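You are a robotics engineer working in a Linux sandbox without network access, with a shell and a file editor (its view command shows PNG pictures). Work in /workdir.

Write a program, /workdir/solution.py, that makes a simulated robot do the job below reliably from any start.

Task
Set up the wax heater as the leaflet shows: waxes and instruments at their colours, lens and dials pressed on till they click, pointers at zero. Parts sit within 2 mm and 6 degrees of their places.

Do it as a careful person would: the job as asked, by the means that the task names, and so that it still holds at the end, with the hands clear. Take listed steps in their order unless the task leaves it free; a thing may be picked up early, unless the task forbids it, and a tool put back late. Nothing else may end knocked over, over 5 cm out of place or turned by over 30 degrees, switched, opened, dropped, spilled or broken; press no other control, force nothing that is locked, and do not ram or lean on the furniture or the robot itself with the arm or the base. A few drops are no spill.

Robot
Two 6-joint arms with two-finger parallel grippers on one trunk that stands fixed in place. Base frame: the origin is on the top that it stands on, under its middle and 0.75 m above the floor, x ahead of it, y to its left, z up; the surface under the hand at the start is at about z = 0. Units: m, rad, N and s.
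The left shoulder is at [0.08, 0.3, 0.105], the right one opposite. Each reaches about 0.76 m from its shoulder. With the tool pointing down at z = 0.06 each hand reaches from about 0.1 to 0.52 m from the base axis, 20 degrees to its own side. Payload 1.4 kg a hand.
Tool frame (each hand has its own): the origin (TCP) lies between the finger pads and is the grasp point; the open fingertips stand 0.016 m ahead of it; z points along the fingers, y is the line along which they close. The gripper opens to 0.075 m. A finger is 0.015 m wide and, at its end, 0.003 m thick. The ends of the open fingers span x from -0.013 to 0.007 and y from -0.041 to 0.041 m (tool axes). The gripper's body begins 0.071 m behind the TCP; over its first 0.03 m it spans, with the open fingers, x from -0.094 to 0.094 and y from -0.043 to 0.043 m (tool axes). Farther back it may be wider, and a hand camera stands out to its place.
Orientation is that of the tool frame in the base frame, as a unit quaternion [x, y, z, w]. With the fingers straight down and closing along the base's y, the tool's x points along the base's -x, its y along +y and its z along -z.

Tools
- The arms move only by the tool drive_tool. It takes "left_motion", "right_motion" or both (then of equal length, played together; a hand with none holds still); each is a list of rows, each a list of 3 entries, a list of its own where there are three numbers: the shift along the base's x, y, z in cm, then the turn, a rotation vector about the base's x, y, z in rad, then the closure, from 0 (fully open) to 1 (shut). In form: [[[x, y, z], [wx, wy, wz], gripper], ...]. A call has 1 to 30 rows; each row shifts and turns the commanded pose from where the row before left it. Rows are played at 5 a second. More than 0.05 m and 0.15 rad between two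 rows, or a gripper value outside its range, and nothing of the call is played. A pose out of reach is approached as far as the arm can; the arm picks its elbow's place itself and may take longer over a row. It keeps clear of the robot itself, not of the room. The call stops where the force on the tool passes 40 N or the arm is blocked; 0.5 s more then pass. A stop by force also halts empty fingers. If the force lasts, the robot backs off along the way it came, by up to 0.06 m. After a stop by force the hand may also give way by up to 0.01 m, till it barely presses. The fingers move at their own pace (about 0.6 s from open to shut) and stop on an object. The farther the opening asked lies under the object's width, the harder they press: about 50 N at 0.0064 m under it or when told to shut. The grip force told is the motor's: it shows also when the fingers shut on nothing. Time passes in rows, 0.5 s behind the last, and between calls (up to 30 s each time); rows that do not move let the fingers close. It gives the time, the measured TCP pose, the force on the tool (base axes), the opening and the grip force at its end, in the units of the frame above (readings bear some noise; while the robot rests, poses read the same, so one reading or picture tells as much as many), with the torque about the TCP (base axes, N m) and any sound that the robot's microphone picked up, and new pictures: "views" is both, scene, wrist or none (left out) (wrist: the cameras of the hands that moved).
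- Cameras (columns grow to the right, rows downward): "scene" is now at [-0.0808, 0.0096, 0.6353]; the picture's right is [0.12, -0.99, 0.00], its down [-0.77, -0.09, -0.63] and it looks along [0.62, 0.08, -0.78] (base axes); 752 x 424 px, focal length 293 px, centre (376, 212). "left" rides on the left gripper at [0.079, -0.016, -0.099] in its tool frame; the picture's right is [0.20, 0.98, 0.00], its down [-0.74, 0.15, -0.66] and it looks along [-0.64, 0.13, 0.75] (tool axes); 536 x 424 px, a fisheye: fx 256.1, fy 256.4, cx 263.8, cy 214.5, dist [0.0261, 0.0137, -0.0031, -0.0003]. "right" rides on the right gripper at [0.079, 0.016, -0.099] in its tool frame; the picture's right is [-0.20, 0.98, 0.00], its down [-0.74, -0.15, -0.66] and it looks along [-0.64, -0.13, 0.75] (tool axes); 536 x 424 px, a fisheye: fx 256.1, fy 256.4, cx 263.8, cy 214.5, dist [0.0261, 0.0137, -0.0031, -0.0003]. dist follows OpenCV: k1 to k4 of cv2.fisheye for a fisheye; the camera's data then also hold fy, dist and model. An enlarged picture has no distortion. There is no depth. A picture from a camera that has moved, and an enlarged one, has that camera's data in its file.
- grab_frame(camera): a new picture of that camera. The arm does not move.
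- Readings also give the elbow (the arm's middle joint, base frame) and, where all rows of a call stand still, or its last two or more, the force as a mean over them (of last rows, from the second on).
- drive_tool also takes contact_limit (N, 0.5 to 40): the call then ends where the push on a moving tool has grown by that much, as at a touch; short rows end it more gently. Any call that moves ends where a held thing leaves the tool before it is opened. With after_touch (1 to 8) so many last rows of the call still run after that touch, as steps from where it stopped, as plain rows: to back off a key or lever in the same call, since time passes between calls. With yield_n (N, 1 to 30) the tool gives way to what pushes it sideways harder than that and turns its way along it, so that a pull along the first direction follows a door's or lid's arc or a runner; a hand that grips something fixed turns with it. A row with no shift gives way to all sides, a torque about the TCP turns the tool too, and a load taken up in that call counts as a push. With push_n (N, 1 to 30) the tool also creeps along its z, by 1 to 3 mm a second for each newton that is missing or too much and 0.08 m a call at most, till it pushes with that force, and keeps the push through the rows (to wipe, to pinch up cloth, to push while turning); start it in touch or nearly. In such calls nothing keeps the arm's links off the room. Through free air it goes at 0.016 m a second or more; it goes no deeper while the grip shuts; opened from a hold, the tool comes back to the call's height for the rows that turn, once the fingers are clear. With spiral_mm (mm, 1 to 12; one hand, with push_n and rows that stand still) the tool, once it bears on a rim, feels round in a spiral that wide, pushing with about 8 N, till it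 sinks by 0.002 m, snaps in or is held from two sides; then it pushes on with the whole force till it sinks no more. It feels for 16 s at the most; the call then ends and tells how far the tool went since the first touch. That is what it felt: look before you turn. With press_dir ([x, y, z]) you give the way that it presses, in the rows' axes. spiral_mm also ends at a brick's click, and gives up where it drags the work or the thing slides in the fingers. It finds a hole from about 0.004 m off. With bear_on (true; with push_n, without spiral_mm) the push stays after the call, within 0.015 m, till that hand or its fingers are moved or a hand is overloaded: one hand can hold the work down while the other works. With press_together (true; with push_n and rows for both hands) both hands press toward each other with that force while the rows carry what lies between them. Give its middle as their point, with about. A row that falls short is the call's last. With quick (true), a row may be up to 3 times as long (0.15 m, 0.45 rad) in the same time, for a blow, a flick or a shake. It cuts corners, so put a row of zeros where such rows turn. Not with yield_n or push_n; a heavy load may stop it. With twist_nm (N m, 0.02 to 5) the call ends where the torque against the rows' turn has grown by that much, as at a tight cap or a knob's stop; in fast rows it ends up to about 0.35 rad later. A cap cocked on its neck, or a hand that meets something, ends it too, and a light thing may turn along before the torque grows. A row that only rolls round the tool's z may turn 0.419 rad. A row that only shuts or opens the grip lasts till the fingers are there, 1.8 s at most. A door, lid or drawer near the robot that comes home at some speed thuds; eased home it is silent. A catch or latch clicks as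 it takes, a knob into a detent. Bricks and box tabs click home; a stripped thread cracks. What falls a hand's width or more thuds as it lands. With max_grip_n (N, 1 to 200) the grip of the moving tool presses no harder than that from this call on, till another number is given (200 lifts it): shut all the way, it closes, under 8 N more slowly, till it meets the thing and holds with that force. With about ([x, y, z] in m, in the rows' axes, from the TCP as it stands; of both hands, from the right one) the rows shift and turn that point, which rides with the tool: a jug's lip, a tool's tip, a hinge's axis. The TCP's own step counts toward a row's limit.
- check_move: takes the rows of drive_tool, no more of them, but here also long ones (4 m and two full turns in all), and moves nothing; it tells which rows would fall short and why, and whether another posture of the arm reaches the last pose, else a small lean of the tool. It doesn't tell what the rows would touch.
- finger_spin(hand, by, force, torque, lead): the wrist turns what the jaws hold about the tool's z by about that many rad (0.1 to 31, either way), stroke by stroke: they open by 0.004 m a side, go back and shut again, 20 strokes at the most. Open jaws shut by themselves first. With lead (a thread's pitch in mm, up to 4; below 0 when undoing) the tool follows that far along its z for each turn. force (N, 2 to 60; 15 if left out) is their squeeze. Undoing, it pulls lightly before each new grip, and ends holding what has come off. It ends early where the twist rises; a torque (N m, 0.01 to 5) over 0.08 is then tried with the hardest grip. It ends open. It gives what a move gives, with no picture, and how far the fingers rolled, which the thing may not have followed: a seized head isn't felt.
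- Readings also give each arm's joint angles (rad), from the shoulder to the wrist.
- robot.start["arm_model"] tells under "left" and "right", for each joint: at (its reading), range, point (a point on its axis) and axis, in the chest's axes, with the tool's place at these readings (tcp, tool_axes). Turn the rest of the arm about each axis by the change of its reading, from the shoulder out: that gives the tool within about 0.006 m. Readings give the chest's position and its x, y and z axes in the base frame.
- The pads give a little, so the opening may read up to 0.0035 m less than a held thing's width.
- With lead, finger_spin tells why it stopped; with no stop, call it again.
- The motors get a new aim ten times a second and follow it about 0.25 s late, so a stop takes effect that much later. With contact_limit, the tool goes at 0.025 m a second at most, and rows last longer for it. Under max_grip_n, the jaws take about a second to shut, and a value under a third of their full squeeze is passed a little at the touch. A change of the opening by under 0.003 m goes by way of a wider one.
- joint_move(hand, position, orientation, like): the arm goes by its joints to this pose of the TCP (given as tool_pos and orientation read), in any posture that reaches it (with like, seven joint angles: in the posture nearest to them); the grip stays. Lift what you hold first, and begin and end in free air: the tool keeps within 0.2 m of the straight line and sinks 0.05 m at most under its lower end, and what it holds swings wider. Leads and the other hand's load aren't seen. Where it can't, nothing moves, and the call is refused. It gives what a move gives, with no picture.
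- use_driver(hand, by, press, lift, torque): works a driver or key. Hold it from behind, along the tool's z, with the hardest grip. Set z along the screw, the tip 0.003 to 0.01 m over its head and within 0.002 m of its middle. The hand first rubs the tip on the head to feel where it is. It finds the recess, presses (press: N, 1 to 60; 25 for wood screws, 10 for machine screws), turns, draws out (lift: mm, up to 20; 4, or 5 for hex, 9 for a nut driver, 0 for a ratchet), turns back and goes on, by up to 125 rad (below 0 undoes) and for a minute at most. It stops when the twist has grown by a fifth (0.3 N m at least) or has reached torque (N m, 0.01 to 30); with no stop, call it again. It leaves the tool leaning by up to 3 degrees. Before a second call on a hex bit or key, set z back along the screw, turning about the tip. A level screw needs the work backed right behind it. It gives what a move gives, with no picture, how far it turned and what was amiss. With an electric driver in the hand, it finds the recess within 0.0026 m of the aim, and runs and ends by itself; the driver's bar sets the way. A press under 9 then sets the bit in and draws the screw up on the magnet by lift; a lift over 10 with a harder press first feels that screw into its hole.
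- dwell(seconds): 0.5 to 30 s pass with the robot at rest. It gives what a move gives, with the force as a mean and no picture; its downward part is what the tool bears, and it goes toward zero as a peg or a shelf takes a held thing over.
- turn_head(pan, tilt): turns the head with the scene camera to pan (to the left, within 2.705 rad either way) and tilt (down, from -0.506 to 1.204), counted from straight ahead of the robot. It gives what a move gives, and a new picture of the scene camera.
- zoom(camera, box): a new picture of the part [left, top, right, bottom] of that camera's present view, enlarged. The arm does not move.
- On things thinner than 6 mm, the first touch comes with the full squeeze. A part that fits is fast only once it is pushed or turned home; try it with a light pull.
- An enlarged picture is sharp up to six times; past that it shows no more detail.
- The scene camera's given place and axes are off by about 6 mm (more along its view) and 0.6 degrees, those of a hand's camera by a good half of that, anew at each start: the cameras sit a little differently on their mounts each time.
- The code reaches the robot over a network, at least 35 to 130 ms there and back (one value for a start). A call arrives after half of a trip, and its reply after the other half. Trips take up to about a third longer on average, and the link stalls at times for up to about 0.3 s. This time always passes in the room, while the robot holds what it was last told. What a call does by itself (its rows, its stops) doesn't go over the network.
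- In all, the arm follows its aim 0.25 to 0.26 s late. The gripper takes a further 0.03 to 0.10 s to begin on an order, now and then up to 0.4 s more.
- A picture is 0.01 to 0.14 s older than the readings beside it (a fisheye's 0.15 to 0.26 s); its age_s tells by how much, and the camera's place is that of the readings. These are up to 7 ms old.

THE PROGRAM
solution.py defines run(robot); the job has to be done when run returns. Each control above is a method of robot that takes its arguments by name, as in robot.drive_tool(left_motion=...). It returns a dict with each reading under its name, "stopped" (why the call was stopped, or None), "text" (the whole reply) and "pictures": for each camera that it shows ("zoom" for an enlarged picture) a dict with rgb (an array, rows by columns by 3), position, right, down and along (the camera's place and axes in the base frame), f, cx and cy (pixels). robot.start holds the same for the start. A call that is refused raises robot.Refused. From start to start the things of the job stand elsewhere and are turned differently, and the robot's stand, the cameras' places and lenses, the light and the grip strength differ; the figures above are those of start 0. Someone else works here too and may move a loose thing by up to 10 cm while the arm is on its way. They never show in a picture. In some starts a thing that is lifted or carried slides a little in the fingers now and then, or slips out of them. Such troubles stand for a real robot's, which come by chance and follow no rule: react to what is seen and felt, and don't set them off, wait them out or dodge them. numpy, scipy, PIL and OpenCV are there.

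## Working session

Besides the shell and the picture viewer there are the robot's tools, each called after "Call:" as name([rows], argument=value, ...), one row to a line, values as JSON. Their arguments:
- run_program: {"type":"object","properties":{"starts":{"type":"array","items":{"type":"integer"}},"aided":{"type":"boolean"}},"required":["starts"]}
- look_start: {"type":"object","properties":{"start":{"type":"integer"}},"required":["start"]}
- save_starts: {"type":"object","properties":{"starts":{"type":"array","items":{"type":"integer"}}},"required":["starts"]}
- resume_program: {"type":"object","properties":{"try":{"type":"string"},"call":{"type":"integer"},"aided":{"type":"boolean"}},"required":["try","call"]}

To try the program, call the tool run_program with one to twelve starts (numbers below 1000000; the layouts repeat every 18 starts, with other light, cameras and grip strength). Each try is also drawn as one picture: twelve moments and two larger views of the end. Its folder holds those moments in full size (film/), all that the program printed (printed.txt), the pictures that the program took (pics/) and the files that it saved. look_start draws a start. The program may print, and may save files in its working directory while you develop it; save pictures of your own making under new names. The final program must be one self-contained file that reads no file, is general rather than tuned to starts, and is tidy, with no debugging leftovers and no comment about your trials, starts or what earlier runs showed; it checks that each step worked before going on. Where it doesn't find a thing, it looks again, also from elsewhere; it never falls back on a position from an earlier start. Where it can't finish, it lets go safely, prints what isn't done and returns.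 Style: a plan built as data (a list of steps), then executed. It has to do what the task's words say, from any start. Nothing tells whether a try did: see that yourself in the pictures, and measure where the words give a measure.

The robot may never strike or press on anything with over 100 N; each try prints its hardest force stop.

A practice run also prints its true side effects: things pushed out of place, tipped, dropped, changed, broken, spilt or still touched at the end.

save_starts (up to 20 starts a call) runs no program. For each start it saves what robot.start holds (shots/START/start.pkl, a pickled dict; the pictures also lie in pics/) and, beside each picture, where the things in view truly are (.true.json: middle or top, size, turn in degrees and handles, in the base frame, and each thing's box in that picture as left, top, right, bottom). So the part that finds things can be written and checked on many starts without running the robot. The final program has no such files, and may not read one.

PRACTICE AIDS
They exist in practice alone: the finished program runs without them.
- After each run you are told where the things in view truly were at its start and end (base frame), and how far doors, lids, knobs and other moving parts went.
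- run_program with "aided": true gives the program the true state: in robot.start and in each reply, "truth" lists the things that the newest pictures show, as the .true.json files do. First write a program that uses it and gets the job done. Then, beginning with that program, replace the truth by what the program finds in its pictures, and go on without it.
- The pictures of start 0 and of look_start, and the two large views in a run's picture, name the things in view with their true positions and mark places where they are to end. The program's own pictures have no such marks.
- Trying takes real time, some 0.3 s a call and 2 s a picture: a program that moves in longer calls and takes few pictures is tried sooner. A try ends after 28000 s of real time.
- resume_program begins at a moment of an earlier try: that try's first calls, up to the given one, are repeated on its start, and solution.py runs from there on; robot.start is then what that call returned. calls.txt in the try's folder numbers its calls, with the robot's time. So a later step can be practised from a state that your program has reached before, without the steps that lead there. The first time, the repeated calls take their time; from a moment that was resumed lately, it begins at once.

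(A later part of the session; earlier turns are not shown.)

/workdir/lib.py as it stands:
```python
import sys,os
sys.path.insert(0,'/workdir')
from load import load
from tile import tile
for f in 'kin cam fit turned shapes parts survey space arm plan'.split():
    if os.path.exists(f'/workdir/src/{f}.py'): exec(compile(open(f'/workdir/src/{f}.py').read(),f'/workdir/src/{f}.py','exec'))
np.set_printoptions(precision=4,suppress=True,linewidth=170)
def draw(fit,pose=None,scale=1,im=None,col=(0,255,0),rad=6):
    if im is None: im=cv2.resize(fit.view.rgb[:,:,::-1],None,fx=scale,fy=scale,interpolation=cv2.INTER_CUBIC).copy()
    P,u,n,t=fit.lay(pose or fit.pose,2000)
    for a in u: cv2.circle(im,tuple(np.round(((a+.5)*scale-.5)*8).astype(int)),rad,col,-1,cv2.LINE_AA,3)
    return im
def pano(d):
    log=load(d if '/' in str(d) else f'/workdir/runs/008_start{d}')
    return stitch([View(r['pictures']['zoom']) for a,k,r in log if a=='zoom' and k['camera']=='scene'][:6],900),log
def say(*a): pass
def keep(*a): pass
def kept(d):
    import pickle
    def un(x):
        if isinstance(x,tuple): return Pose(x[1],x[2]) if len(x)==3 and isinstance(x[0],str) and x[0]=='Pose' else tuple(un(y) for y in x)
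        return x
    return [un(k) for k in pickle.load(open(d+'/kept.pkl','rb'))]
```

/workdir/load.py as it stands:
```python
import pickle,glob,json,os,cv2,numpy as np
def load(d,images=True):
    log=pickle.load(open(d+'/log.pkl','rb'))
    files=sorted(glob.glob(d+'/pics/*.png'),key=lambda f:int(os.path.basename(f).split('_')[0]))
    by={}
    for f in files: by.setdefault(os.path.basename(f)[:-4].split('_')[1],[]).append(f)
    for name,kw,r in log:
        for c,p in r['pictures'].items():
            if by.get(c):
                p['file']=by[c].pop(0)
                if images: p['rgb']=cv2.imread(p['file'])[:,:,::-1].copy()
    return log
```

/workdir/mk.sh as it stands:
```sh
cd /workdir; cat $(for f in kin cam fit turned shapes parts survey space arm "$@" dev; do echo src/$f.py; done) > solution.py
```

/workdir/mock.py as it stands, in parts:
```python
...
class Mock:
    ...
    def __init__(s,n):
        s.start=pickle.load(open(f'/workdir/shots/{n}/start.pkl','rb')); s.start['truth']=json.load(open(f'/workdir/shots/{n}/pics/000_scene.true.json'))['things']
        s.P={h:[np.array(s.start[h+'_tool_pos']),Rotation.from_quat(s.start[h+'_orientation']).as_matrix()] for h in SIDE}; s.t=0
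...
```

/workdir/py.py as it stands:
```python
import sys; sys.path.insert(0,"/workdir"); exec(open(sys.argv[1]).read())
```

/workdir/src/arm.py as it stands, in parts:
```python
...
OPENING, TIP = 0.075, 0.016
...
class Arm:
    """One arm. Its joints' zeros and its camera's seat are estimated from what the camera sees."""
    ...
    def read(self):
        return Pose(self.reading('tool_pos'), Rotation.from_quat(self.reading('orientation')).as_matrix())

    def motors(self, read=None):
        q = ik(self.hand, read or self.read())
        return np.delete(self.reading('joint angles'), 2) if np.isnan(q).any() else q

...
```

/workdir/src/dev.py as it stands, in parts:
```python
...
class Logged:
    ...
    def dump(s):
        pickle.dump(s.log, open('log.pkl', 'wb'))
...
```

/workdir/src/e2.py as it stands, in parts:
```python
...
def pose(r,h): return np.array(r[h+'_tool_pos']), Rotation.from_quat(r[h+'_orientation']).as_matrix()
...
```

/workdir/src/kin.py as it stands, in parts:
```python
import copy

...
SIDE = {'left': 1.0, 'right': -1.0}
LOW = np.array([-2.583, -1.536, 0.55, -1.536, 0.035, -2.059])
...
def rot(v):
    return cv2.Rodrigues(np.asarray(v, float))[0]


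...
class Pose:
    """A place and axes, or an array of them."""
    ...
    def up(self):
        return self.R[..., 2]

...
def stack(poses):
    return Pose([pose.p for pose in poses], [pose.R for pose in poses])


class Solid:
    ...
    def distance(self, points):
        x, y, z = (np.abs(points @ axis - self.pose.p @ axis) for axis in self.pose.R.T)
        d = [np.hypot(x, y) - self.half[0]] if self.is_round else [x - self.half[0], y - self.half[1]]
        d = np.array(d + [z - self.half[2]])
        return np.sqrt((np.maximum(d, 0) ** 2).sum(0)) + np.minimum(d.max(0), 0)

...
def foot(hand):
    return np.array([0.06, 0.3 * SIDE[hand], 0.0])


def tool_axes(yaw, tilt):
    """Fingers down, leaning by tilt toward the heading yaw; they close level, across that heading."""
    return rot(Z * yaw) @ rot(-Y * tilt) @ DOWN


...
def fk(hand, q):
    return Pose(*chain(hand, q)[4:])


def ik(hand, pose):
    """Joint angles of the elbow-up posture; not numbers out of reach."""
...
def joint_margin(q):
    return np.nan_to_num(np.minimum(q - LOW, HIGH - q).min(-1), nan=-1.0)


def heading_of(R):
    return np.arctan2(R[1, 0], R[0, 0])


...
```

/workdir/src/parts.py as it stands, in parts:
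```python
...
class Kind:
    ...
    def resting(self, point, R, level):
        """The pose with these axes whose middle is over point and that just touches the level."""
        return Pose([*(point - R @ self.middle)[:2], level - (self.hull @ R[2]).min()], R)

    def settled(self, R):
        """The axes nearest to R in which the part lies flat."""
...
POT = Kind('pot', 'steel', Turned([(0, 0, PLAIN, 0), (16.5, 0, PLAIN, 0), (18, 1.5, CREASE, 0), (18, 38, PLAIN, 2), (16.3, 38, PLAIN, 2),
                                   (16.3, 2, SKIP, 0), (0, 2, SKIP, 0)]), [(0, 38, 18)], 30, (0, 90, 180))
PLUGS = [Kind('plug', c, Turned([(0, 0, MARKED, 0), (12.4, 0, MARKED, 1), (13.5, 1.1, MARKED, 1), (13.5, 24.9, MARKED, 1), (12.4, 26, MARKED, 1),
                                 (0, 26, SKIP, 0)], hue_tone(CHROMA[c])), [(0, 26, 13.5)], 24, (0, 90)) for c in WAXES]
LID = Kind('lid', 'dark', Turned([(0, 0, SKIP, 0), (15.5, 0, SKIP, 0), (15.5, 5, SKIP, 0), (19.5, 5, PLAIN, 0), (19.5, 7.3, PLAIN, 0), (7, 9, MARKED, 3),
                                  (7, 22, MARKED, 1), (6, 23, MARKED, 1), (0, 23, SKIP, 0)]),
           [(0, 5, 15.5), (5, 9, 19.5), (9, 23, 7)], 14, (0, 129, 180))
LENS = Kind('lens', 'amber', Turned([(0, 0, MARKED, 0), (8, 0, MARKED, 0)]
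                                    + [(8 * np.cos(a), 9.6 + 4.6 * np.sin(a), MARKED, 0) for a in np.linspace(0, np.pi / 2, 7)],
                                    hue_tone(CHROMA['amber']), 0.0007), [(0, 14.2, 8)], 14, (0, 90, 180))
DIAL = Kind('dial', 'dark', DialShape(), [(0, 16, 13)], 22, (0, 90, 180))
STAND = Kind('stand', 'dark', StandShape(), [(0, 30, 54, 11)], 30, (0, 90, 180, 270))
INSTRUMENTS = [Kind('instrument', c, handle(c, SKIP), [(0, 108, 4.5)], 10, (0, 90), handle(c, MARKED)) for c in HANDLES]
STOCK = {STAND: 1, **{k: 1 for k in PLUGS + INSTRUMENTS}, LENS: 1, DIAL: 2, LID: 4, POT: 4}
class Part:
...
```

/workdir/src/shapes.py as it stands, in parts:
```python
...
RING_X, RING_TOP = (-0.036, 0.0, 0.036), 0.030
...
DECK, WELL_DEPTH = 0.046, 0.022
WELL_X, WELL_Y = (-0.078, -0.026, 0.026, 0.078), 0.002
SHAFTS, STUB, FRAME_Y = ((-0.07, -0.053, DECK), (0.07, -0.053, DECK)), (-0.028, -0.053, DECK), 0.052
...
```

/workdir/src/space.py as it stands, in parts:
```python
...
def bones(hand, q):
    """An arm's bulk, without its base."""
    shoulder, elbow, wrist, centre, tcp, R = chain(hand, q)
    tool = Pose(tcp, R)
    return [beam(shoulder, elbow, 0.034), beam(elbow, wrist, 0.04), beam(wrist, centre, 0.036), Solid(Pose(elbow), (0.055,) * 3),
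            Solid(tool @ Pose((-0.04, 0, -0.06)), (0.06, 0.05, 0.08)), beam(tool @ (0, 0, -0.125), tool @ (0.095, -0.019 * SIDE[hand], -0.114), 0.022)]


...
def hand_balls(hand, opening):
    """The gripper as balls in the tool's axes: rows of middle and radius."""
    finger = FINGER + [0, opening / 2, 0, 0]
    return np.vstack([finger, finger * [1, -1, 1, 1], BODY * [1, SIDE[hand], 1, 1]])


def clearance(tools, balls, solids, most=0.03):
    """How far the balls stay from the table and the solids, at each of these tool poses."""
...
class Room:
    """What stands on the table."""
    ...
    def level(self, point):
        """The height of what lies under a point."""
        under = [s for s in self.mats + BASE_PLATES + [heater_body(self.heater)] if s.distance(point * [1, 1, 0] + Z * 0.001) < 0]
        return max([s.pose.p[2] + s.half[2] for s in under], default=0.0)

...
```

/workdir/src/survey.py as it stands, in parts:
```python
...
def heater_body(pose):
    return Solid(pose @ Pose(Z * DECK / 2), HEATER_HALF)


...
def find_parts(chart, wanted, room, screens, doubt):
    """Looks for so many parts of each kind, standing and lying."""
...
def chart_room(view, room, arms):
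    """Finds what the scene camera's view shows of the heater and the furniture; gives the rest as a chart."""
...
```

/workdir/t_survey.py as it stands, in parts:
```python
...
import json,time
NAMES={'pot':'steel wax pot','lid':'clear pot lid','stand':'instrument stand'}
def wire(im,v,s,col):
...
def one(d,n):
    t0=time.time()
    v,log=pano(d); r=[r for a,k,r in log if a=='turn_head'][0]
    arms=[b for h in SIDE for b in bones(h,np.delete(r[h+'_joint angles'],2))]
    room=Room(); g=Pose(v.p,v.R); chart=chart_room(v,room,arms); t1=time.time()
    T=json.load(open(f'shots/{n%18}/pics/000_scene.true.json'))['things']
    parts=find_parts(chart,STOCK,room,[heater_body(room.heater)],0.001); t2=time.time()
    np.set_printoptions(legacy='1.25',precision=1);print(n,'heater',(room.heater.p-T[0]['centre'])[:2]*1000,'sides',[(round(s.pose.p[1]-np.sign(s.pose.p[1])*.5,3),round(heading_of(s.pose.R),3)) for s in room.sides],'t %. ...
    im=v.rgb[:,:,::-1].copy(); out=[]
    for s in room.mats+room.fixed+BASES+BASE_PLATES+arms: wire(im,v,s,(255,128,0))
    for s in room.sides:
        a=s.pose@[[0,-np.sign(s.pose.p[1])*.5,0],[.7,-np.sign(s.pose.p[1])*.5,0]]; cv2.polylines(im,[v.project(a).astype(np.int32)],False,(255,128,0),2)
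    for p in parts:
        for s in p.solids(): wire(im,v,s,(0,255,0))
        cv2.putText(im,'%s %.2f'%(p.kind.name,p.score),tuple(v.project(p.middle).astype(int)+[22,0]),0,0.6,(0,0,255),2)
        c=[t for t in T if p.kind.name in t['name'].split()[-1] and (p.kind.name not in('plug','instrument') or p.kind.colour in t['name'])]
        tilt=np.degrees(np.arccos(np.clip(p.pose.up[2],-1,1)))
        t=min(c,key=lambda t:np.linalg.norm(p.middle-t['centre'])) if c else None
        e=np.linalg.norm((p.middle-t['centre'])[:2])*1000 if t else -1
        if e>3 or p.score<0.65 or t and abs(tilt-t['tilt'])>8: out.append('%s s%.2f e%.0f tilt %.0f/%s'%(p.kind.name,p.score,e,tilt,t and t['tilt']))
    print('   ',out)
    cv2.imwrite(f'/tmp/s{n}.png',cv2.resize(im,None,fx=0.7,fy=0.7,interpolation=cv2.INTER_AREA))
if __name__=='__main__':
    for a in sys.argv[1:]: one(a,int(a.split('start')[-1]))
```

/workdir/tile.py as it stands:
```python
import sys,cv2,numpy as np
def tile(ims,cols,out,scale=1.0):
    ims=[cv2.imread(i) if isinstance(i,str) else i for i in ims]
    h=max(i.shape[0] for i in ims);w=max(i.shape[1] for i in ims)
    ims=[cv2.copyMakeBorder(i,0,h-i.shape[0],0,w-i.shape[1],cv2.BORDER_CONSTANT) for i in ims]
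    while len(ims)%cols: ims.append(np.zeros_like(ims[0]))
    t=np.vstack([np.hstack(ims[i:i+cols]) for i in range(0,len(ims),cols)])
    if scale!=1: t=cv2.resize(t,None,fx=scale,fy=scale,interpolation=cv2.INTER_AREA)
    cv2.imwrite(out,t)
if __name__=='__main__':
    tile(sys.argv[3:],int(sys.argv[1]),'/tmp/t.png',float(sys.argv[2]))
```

```bash
cd /workdir
cat > src/plan.py <<'E'


# ---------------------------------------------------------------- planning
RISE, GAP, RELAY_COST = 0.05, 0.005, 5.0
LEANS = np.radians(np.arange(-170, 181, 10))
ACROSS_HEIGHT = rot(X * np.pi / 2)
# Holds: the point (x, z) of the part between the pads, how far behind the fingertips it lies and the width held, in mm; a cost.
HOLDS = {'pot': ((0, 34, 5, 36, 1.5), (0, 31.5, 5, 36, 0.5), (0, 31, 7, 36, 0.3), (0, 24, 8, 36, 0)),
         'plug': ((0, 23, 4.5, 27, 0.3), (0, 22, 4, 27, 0.3), (0, 21, 5, 27, 0.3), (0, 14, 7, 27, 0)),
         'lid': ((0, 16, 4.5, 14, 0), (0, 17.5, 4.5, 14, 0.5), (0, 19, 4.5, 14, 1.5), (0, 6.5, 4, 39, 4)),
         'lens': ((0, 6.5, 4, 16, 0), (0, 7.5, 4, 16, 1), (0, 8.5, 4, 16, 2.5)),
         'dial': ((0, 8, 5, 25, 0), (0, 10, 5, 25, 0.6), (0, 12, 5, 25, 2)),
         'stand': ((0, 18, 8, 22, 0), (0, 23, 6, 22, 0.6), (18, 18, 8, 22, 0.6), (-18, 18, 8, 22, 0.6), (40, 16, 8, 22, 2), (-40, 16, 8, 22, 2),
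                   (18, 14, 7, 28, 0.6), (-18, 14, 7, 28, 0.6), (40, 14, 7, 30, 1), (-40, 14, 7, 30, 1)),
         'instrument': ((0, 44, 10, 9, 0.3), (0, 52, 10, 9, 0), (0, 62, 10, 9, 0.3), (0, 50, 2.5, 9, 3))}


def tightness(gap):
    return np.where(gap > 0.0008, 6 * np.exp(-np.maximum(gap, 0) / 0.002), np.inf)


def way_out(tools):
    """The direction in which the hand leaves a grasp: upward, but square to the line on which it closes."""
    way = Z - tools.R[..., 1] * tools.R[..., 2, 1:2]
    return way / np.linalg.norm(way, axis=-1, keepdims=True)


def raised(tools, height):
    return Pose(tools.p + way_out(tools) * height, tools.R)


class Grips:
    """The ways to hold a kind of part: tool poses in the part's axes, by hold, lean and spin."""

    def __init__(self, kind):
        spins = np.arange(24) * np.pi / 12 if kind.is_round else (0, np.pi)
        axes = np.array([[tool_axes(spin, lean) for spin in spins] for lean in LEANS])
        tools, costs = [], []
        for x, z, bite, width, cost in HOLDS[kind.name]:
            R = ACROSS_HEIGHT @ axes if kind is STAND and width > 22 else axes
            tools.append(Pose(np.array([x, 0, z]) / 1000 - R[..., 2] * (TIP - bite / 1000), R))
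            balls = hand_balls('left', width / 1000 + 0.02)
            points = tools[-1] @ balls[:, :3]
            costs.append(cost + tightness(np.min([(s.distance(points) - balls[:, 3]).min(-1) for s in kind.pieces], 0)))
        self.tools, self.cost = stack(tools), np.array(costs)
        if kind in PLUGS:
            flipped = Pose(Z * kind.height, rot(X * np.pi)) @ self.tools
            self.tools = Pose(np.concatenate([self.tools.p, flipped.p], 2), np.concatenate([self.tools.R, flipped.R], 2))
            self.cost = np.tile(self.cost, 2)
        self.width = np.array([hold[3] / 1000 for hold in HOLDS[kind.name]])


GRIPS = functools.lru_cache(None)(Grips)


def efforts(arm, tools, width, solids, slack=0.0):
    """How awkward it is to come down on each of these tool poses and leave again. The last slack metres are not gone."""
    cost = np.full(len(tools.p), np.inf)
    down, roll = -tools.up[:, 2], tools.R[:, 2, 1]
    rows = np.flatnonzero((down > 0.45) & (np.abs(roll) < 0.6))
    margin = np.minimum(*(joint_margin(arm.solve(raised(tools[rows], h))) for h in (slack, slack + RISE)))
    rows, margin = rows[margin > 0.05], margin[margin > 0.05]
    cost[rows] = (np.arccos(np.minimum(down[rows], 1)) / 0.55) ** 2 + (roll[rows] / 0.5) ** 2 + 6 * np.exp(-margin / 0.08)
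    balls = hand_balls(arm.hand, width + 2 * GAP)
    for height, spare in ((0, 0), (0.02, 0.001), (RISE, 0.006))[:3 if solids else 1]:
        cost[rows] += tightness(clearance(raised(tools[rows], slack + height), balls, solids, 0.02) - spare)
        rows = rows[np.isfinite(cost[rows])]
    return cost


def effort_table(arms, kind, pose, solids, slack=0.0):
    """The efforts of all grips of a part at pose, by arm, hold, lean and spin."""
    grips = GRIPS(kind)
    table = np.full((len(arms), *grips.cost.shape), np.inf)
    for width in set(grips.width):
        chosen = (grips.width == width)[:, None, None] & np.isfinite(grips.cost) & (grips.tools.up @ pose.R[2] < -0.45)
        for i, arm in enumerate(arms):
            table[i][chosen] = efforts(arm, pose @ grips.tools[chosen], width, solids, slack)
    return table


def free_spots(room, part, near):
    """Level places with room around them, for setting a part down."""
    points = np.array([(x, y, 0.0) for x in np.arange(0.14, 0.47, 0.02) for y in np.arange(-0.56, 0.57, 0.02)])
    radius = np.linalg.norm(part.kind.hull - part.kind.middle, axis=1).max()
    things = [s for s in room.solids(part) if s not in room.mats]
    free = np.min([s.distance(points + Z * 0.01) for s in things], 0) - radius
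    even = np.min([np.abs(np.abs(m.pose.inv @ points)[:, :2].max(1) - m.half[0]) for m in room.mats], 0) > radius + 0.008
    merit = np.where(even & (free > 0.02), np.minimum(free, 0.07) - 0.15 * np.linalg.norm(points - near, axis=1), -np.inf)
    spots = []
    while np.isfinite(merit.max()) and len(spots) < 14:
        spots.append(points[merit.argmax()])
        merit[np.linalg.norm(points - spots[-1], axis=1) < 0.075] = -np.inf
    return spots


def rests(room, part, near):
    """Poses in which a part could be set down on its way."""
    kind, turns = part.kind, [rot(Z * a) for a in np.arange(12) * np.pi / 6]
    attitudes = [] if kind in INSTRUMENTS else turns if kind in (DIAL, STAND) else turns[:1]
    if part.pose.up[2] < 0.7 or kind in INSTRUMENTS:
        tipped = [rot(Y * np.radians(a)) for a in kind.rests if a % 180] + [ACROSS_HEIGHT, ACROSS_HEIGHT.T] * (kind is STAND)
        attitudes = attitudes + [R @ T for R in turns for T in tipped]
    return [kind.resting(spot, R, room.level(spot)) for spot in free_spots(room, part, near) for R in attitudes]


class Move:
    """One carry of a part by one arm: hold is the part's pose in the tool, goal its pose where it is put."""

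    def __init__(self, cost, arm, part, hold, width, goal, is_last):
        self.cost, self.arm, self.part, self.hold, self.width, self.goal, self.is_last = cost, arm, part, hold, width, goal, is_last


def plan_move(arms, room, part, seat, slack, may_relay):
    """The first move of the easiest way to bring part to seat, by way of rests on the table if need be; or None."""
    kind, solids, grips = part.kind, room.solids(part), GRIPS(part.kind)
    poses = [seat] + (rests(room, part, (part.pose.p + seat.p) * [0.3, 0.5, 0]) if may_relay else [])
    first = effort_table(arms, kind, part.pose, solids) + grips.cost
    tables = [effort_table(arms, kind, seat, solids, slack)] + [effort_table(arms, kind, pose, []) for pose in poses[1:]]
    checked, tips = {0}, ((0, 0.0), (1, 0.5), (-1, 0.5), (2, 1.5), (-2, 1.5))

    def any_spin(n):
        return kind is not STAND and (kind is not DIAL or poses[n].up[2] < 0.7)

    def reduced(n):
        return tables[n].min(3, keepdims=True) if any_spin(n) else tables[n]

    def put_cost(n):
        steady = n > 0 and (poses[n].up[2] > 0.9 or kind.is_round)
        return np.min([np.roll(reduced(n), -k, 2) + c for k, c in tips[:5 if steady else 1]], 0)

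    shape = first.shape if kind in (DIAL, STAND) else (*first.shape[:3], 1)
    picks, puts = (np.array([np.broadcast_to(f(n), shape) for n in range(len(poses))], np.float32) for f in (reduced, put_cost))
    while True:
        left = np.where(np.arange(len(poses)), np.inf, 0.0)
        for _ in range(4):
            onward = (puts + left[:, None, None, None, None]).min(0)
            totals = (picks + (onward + grips.cost[..., :shape[3]])).reshape(len(poses), -1)
            left[1:] = totals[1:].min(1) + RELAY_COST
        index = np.unravel_index((first + onward).argmin(), first.shape)
        cost = (first + onward)[index]
        if not np.isfinite(cost):
            return None
        path, at = [], (*index[:3], index[3] % shape[3])
        while len(path) < 5 and path[-1:] != [0]:
            path.append(int((puts[(slice(None), *at)] + left).argmin()))
            at = np.unravel_index(totals[path[-1]].argmin(), shape)
        if checked.issuperset(path):
            break
        for n in set(path) - checked:
            tables[n] = effort_table(arms, kind, poses[n], solids)
            picks[n], puts[n] = reduced(n), put_cost(n)
            checked.add(n)
    (a, h, lean, spin), n = index, path[0]
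    lean_there = min(tips[:5 if n else 1], key=lambda t: np.broadcast_to(reduced(n), first.shape)[a, h, (lean + t[0]) % 36, spin] + t[1])[0]
    lean_there = (lean + lean_there * (n > 0 and (poses[n].up[2] > 0.9 or kind.is_round))) % 36
    spin_there = tables[n][a, h, lean_there].argmin() if any_spin(n) else spin
    hold = grips.tools[h, lean, spin].inv
    goal = poses[n] @ grips.tools[h, lean_there, spin_there] @ hold
    if n:
        goal = kind.resting(goal @ kind.middle, goal.R, room.level(poses[n] @ kind.middle))
    return Move(cost, arms[a], part, hold, grips.width[h], goal, n == 0)


def route(arm, goal, balls, solids):
    """Motor angles that lead to goal (motor angles too) along the shortest way that keeps clear of the solids."""
    start = arm.motors()
    home = ik(arm.hand, Pose(foot(arm.hand) + [0.24, 0, 0.24], tool_axes(0, 0.5)))

    def vias(q):
        lifted = [q - [0, min(back, q[1] - LOW[1] - 0.1), 0, 0, 0, 0] for back in (0, 0.1, 0.22, 0.45)]
        return lifted + [q + t * (home - q) * [0, 1, 1, 1, 1, 0] for t in (0.3, 0.6, 1)]

    def length(path):
        return (np.abs(np.diff(path, axis=0)) @ [1, 1, 0.7, 0.2, 0.2, 0.1]).sum()

    best = (np.inf, None)
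    for path in sorted(([start, a, b, goal] for a in vias(start) for b in vias(goal)), key=length):
        steps = [a + (b - a) * t for a, b in zip(path, path[1:]) for t in np.arange(0, 1, 1 / (1 + int(length([a, b]) / 0.04)))]
        tools = stack([fk(arm.hand, q + arm.zero) for q in steps + [goal]])
        gap = clearance(tools, balls, solids)
        wanted = np.min([gap[i] + 0.25 * np.linalg.norm(tools.p - tools.p[i], axis=1) for i in (0, -1)], 0)
        best = min(best, ((np.minimum(wanted, 0.027) - gap).max(), path), key=lambda b: b[0])
        if best[0] < 0.002:
            break
    return [b for a, b in zip(best[1], best[1][1:]) if np.abs(a - b).max() > 1e-9] or [goal]
E
sed -i 's/^import copy$/import copy\nimport functools/' src/kin.py
cat > t_plan.py <<'E'
from lib import *
import time,pickle
class FakeArm:
    def __init__(s,h): s.hand=h; s.zero=np.zeros(6)
    solve=Arm.solve
def room_of(n):
    f=f'/tmp/room{n}.pkl'; ks=list(STOCK)
    v,log=pano(n); r=[r for a,k,r in log if a=='turn_head'][0]
    room=Room(); chart=chart_room(v,room,[b for h in SIDE for b in bones(h,np.delete(r[h+'_joint angles'],2))])
    if not os.path.exists(f): pickle.dump([(ks.index(p.kind),p.pose.p,p.pose.R,p.score) for p in find_parts(chart,STOCK,room,[heater_body(room.heater)],0.001)],open(f,'wb'))
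    room.loose=[Part(ks[k],Pose(p,R),s) for k,p,R,s in pickle.load(open(f,'rb')) if s>0.55]
    return room
SEATS=[(POT,(x,WELL_Y,.024),0) for x in WELL_X]+[(k,(x,WELL_Y,.026),.02) for k,x in zip(PLUGS,WELL_X)]+[(LID,(x,WELL_Y,.057),0) for x in WELL_X]+[(LENS,STUB,0)]+[(DIAL,p,0) for p in SHAFTS]+[(STAND,(0,FRAME_Y,DECK),0)]+[(k,(x,FRAME_Y,.05),0) for k,x in zip(INSTRUMENTS,RING_X)]
lean=lambda T:int(np.degrees(np.arccos(-T.up[2])))
if __name__=='__main__':
  arms=[FakeArm(h) for h in SIDE]
  for n in sys.argv[1:]:
    room=room_of(int(n)); out=[]; t0=time.time()
    for kind,p,slack in SEATS:
        seat=room.heater@Pose(p); c=[q for q in room.loose if q.kind is kind]
        if not c: continue
        part=c[0]; o=kind.name[:4]
        for hop in range(5):
            m=plan_move(arms,room,part,seat,slack,False)
            if m is None or m.cost>8: m=plan_move(arms,room,part,seat,slack,True)
            if m is None: o+=' NONE'+str(part.pose.p.round(2)); break
            o+=' %s%.0f(%d,%d)'%(m.arm.hand[0],m.cost,lean(part.pose@m.hold.inv),lean(m.goal@m.hold.inv))
            if m.is_last: break
            part.pose=kind.resting(m.goal@kind.middle,kind.settled(m.goal.R),room.level(m.goal.p))
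        part.pose=seat; room.loose.remove(part); room.placed.append(part); out.append(o)
    print(n,'%.0fs'%(time.time()-t0),'; '.join(out),flush=True)
E
export OMP_NUM_THREADS=1; python3 t_plan.py 0 1 2 3 4 > /tmp/o1 2>&1 & python3 t_plan.py 5 6 7 8 > /tmp/o2 2>&1; wait; cat /tmp/o1 /tmp/o2
```

```text
0 5s pot l2(1,0); pot l2(8,10); pot l2(10,10); pot l4(26,29); plug l3(9,10); plug l3(11,10); plug l3(11,10); lid l2(10,10); lid l3(21,19); lid l3(10,10); lid l3(8,10); lens r6(9,10); dial l4(10,10); dial r2(0,0); stan r3(29,29); inst r3(40,40); inst r3(39,40); inst r2(29,29)
1 6s pot l3(19,19); pot l4(29,29); pot r4(30,29); pot l7(48,50); plug l4(21,19); plug l5(31,29); plug l8(0,0) r2(10,10); plug r2(0,0); lid l3(18,19); lid l4(13,29); lid r3(12,10); lid r2(9,10); dial r2(0,0); dial r2(0,0); stan r5(10,10); inst r1(20,19); inst r2(19,19); inst r2(19,19)
2 7s pot l3(20,19); pot r3(20,19); pot r4(29,29); pot r4(29,29); plug l5(9,10); plug r12(41,40) r2(10,10); plug r3(10,10); plug r2(1,0); lid l3(20,19); lid l5(30,29); lid r2(9,10); lid r2(0,0); lens r4(0,0); dial r2(0,0); dial r2(0,0); stan r2(9,10); inst r1(19,19); inst r2(19,19); inst r1(20,19)
3 8s pot l2(9,10); pot l2(10,10); pot l3(17,19); plug l9(30,59); plug l10(40,50); plug l5(29,29); plug l2(19,19); lid l3(9,10); lid l3(19,19); lid r3(10,10); lid l4(25,29); lens r5(9,10); dial r4(19,19); dial r6(13,40); stan r8(1,0) r3(29,29); inst r2(30,29); inst r3(29,29); inst r2(29,29)
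4 4s pot l2(0,0); pot l4(17,29); pot l2(7,10); plug l3(11,10); plug l3(10,10); plug r3(10,10); plug r1(9,10); lid l2(8,10); lid l3(11,10); lid l3(8,10); lid l3(18,19); lens l4(0,0); dial r3(10,10); dial r2(0,0); stan r2(19,19); inst r1(20,19); inst r2(20,19); inst r1(20,19)
5 13s pot r2(10,10); pot r2(8,10); pot l5(37,40); pot r2(10,10); plug l4(20,19); plug l9(41,50); plug l12(41,40) r2(10,10); plug r2(1,0); lid l3(20,19); lid r3(19,19); lid l5(14,40); lid r2(0,0); lens r4(0,0); dial r2(0,0); dial r3(3,20); stan r18(40,49) l5(40,50); inst r1(20,19); inst r1(20,19); inst r1(19,19)
6 7s pot r2(9,10); pot l6(30,50); pot r2(0,0); pot r5(40,40); plug r3(11,10); plug r2(8,10); plug r4(21,20); plug r2(9,10); lid l6(40,40); lid r3(9,10); lid r2(10,10); lid r2(9,10); lens r19(0,0) r12(30,59); dial r3(10,10); dial r2(0,0); stan r4(29,30); inst r1(20,20); inst r2(20,20); inst r1(20,20)
7 11s pot r2(0,0); pot r2(9,10); pot l7(46,50); pot r3(9,10); plug r3(8,10); plug r7(40,40); plug r11(40,50); plug l8(40,40); lid r3(9,10); lid r2(8,10); lid l9(0,0) r2(0,0); lid r2(0,0); lens r19(1,0) r12(30,59); dial r2(0,0); dial r2(0,0); stan NONE[ 0.6  -0.62 -0.  ]; inst r1(19,19); inst r1(19,19); inst r1(19,19)
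8 4s pot r2(17,0); pot r2(9,10); pot l6(36,40); pot r4(29,29); plug l7(40,40); plug r3(11,10); plug r2(1,0); plug r2(9,10); lid r2(1,0); lid r2(0,0); lid r4(18,19); lid r2(9,10); lens r4(0,0); dial r2(0,0); stan r1(9,10); inst r1(20,19); inst r1(19,19); inst r1(9,10)
```

```bash
cd /workdir; cat > /tmp/a.py <<'E'
from t_plan import *
room=room_of(7); st=[p for p in room.loose if p.kind is STAND][0]; print(st.pose.p,np.degrees(heading_of(st.pose.R)),[p.pose.p for p in room.loose if p.kind in INSTRUMENTS])
arm=FakeArm('right'); solids=room.solids(st); res=[]
for x in (-48,-40,-18,0,40,48):
  for spin in np.radians([*range(-40,41,10),*range(140,221,10)]):
    for roll in np.radians([-30,-20,-10,0,10,20,30]):
      for lean in np.radians(range(-70,71,5)):
        R=rot(X*roll)@tool_axes(spin,lean); res.append(((x,*np.degrees([spin,roll,lean]).round()),st.pose@Pose(np.array([x,0,22])/1000-R[:,2]*0.009,R)))
T=stack([r[1] for r in res]); m=joint_margin(arm.solve(T)); m2=joint_margin(arm.solve(raised(T,0.05))); ok=np.flatnonzero(m>0.0)
c=clearance(T[ok],hand_balls('right',0.035),solids); print(len(ok),(c>0).sum())
good=sorted(ok[c>0.002],key=lambda i:abs(np.sin(np.radians(res[i][0][1])))+abs(res[i][0][2])/50-m[i])
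for i in good[:14]: print([float(a) for a in res[i][0]],round(m[i],2),round(m2[i],2),round(c[list(ok).index(i)],3))
import json
for n in range(18):
    T=json.load(open(f'shots/{n}/pics/000_scene.true.json'))['things']
    print(n,[(t['name'].split()[-1],t['centre'][:2],t['yaw'],t['tilt'],round(r,2)) for t in T for r in [min(np.linalg.norm(np.array(t['centre'][:2])-foot(h)[:2]) for h in SIDE)] if r>0.53 or r<0.15 or t['tilt']>40])
E
python3 py.py /tmp/a.py | sed 's/np.float64//g'
```

```text
[ 0.5993 -0.6204 -0.    ] -102.32547677078175 [array([ 0.454 , -0.5089,  0.008 ]), array([ 0.4533, -0.4384,  0.008 ]), array([ 0.4544, -0.5792,  0.008 ])]
1660 366
[40.0, 10.0, 30.0, 45.0] 0.64 0.72 0.005
[0.0, 20.0, 30.0, 40.0] 0.8 0.85 0.004
[0.0, 20.0, 20.0, 45.0] 0.59 0.59 0.006
[48.0, 10.0, 30.0, 45.0] 0.62 0.7 0.005
[40.0, 0.0, 30.0, 55.0] 0.44 0.58 0.002
[40.0, 0.0, 30.0, 50.0] 0.43 0.56 0.005
[48.0, 0.0, 30.0, 55.0] 0.43 0.57 0.003
[48.0, 0.0, 30.0, 50.0] 0.42 0.54 0.005
[40.0, 0.0, 30.0, 45.0] 0.41 0.53 0.005
[40.0, 10.0, 30.0, 40.0] 0.58 0.66 0.005
[40.0, 10.0, 20.0, 50.0] 0.37 0.4 0.003
[48.0, 0.0, 30.0, 45.0] 0.39 0.51 0.005
[0.0, 20.0, 30.0, 35.0] 0.73 0.77 0.003
[48.0, 10.0, 30.0, 40.0] 0.56 0.64 0.005
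0 [('plug', [0.139, 0.2], -113.0, 0, (0.13))]
1 [('plug', [0.148, 0.248], -56.0, 0, (0.1))]
2 [('plug', [0.165, 0.291], -168.0, 0, (0.11)), ('pot', [0.152, 0.185], 106.0, 0, (0.15)), ('plug', [0.2, 0.079], 91.0, 90, (0.26))]
3 [('plug', [0.52, 0.376], 85.0, 90, (0.47)), ('plug', [0.333, 0.45], 179.0, 90, (0.31))]
4 [('pot', [0.112, 0.436], -12.0, 0, (0.15))]
5 [('plug', [0.518, 0.175], 90.0, 90, (0.47)), ('plug', [0.521, 0.221], 85.0, 90, (0.47)), ('stand', [0.478, -0.574], 172.0, 90, (0.5))]
6 [('stand', [0.523, -0.571], 106.0, 0, (0.54))]
7 [('plug', [0.153, -0.202], -119.0, 0, (0.14)), ('pot', [0.559, 0.006], 167.0, 0, (0.58)), ('plug', [0.568, 0.069], -30.0, 0, (0.56)), ('stand', [0.599, -0.62], -102.0, 0, (0.63))]
8 [('plug', [0.54, 0.027], -17.0, 0, (0.55))]
9 [('plug', [0.52, 0.253], 93.0, 90, (0.46))]
10 [('plug', [0.261, 0.285], 1.0, 90, (0.2))]
11 [('pot', [0.16, 0.281], -59.0, 0, (0.1)), ('plug', [0.202, 0.288], 85.0, 90, (0.14)), ('plug', [0.63, 0.198], -21.0, 0, (0.58))]
12 [('pot', [0.162, 0.207], -19.0, 0, (0.14)), ('plug', [0.578, 0.139], 100.0, 0, (0.54)), ('pot', [0.152, 0.273], -155.0, 0, (0.1))]
13 [('plug', [0.203, 0.267], 90.0, 90, (0.15)), ('lid', [0.637, 0.219], 80.0, 0, (0.58))]
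14 [('lid', [0.551, 0.095], -57.0, 0, (0.53))]
15 [('plug', [0.334, 0.5], -2.0, 90, (0.34)), ('pot', [0.144, 0.222], -79.0, 0, (0.11)), ('lid', [0.185, 0.295], 90.0, 0, (0.13))]
16 [('plug', [0.095, 0.169], -143.0, 0, (0.14))]
17 [('pot', [0.124, 0.416], 140.0, 0, (0.13)), ('lid', [0.534, 0.558], -107.0, 0, (0.54))]
```

```bash
cd /workdir; python3 - <<'E'
s=open('/tmp/a.py').read()
s=s[:s.index('good=')]+'''
c=clearance(T[ok],hand_balls('right',0.045),solids)
for roll in (0,10,20):
  for sp in (0,10,20,30,40):
    g=[(round(float(min(m[i],0.5)),2),round(float(cc*1000)),res[i][0][0],float(res[i][0][3])) for i,cc in zip(ok,c) if cc>0.002 and res[i][0][2]==roll and res[i][0][1]==sp]
    print(roll,sp,sorted(g)[::-1][:4])
'''
open('/tmp/a.py','w').write(s)
E
python3 py.py /tmp/a.py
```

```text
[ 0.5993 -0.6204 -0.    ] -102.32547677078175 [array([ 0.454 , -0.5089,  0.008 ]), array([ 0.4533, -0.4384,  0.008 ]), array([ 0.4544, -0.5792,  0.008 ])]
1660 366
0 0 []
0 10 []
0 20 []
0 30 [(0.0, 7, 40, 50.0)]
0 40 [(0.29, 7, 40, 50.0), (0.26, 7, 48, 50.0)]
10 0 []
10 10 []
10 20 [(0.05, 9, 40, 45.0), (0.01, 9, 48, 45.0)]
10 30 [(0.34, 9, 40, 45.0), (0.32, 9, 48, 45.0), (0.12, 10, 40, 40.0), (0.07, 10, 48, 40.0)]
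10 40 [(0.5, 5, 40, 45.0), (0.48, 5, 48, 45.0), (0.31, 10, 40, 40.0), (0.28, 10, 48, 40.0)]
20 0 []
20 10 [(0.37, 3, 40, 50.0), (0.35, 3, 48, 50.0), (0.28, 6, 40, 45.0), (0.26, 6, 48, 45.0)]
20 20 [(0.5, 6, 48, 45.0), (0.5, 6, 40, 45.0), (0.5, 6, 0, 45.0), (0.5, 6, 0, 40.0)]
20 30 [(0.5, 7, 48, 40.0), (0.5, 7, 40, 40.0), (0.42, 6, 40, 35.0), (0.39, 6, 48, 35.0)]
20 40 [(0.5, 7, 48, 35.0), (0.5, 7, 40, 35.0), (0.5, 3, 48, 40.0), (0.5, 3, 40, 40.0)]
```

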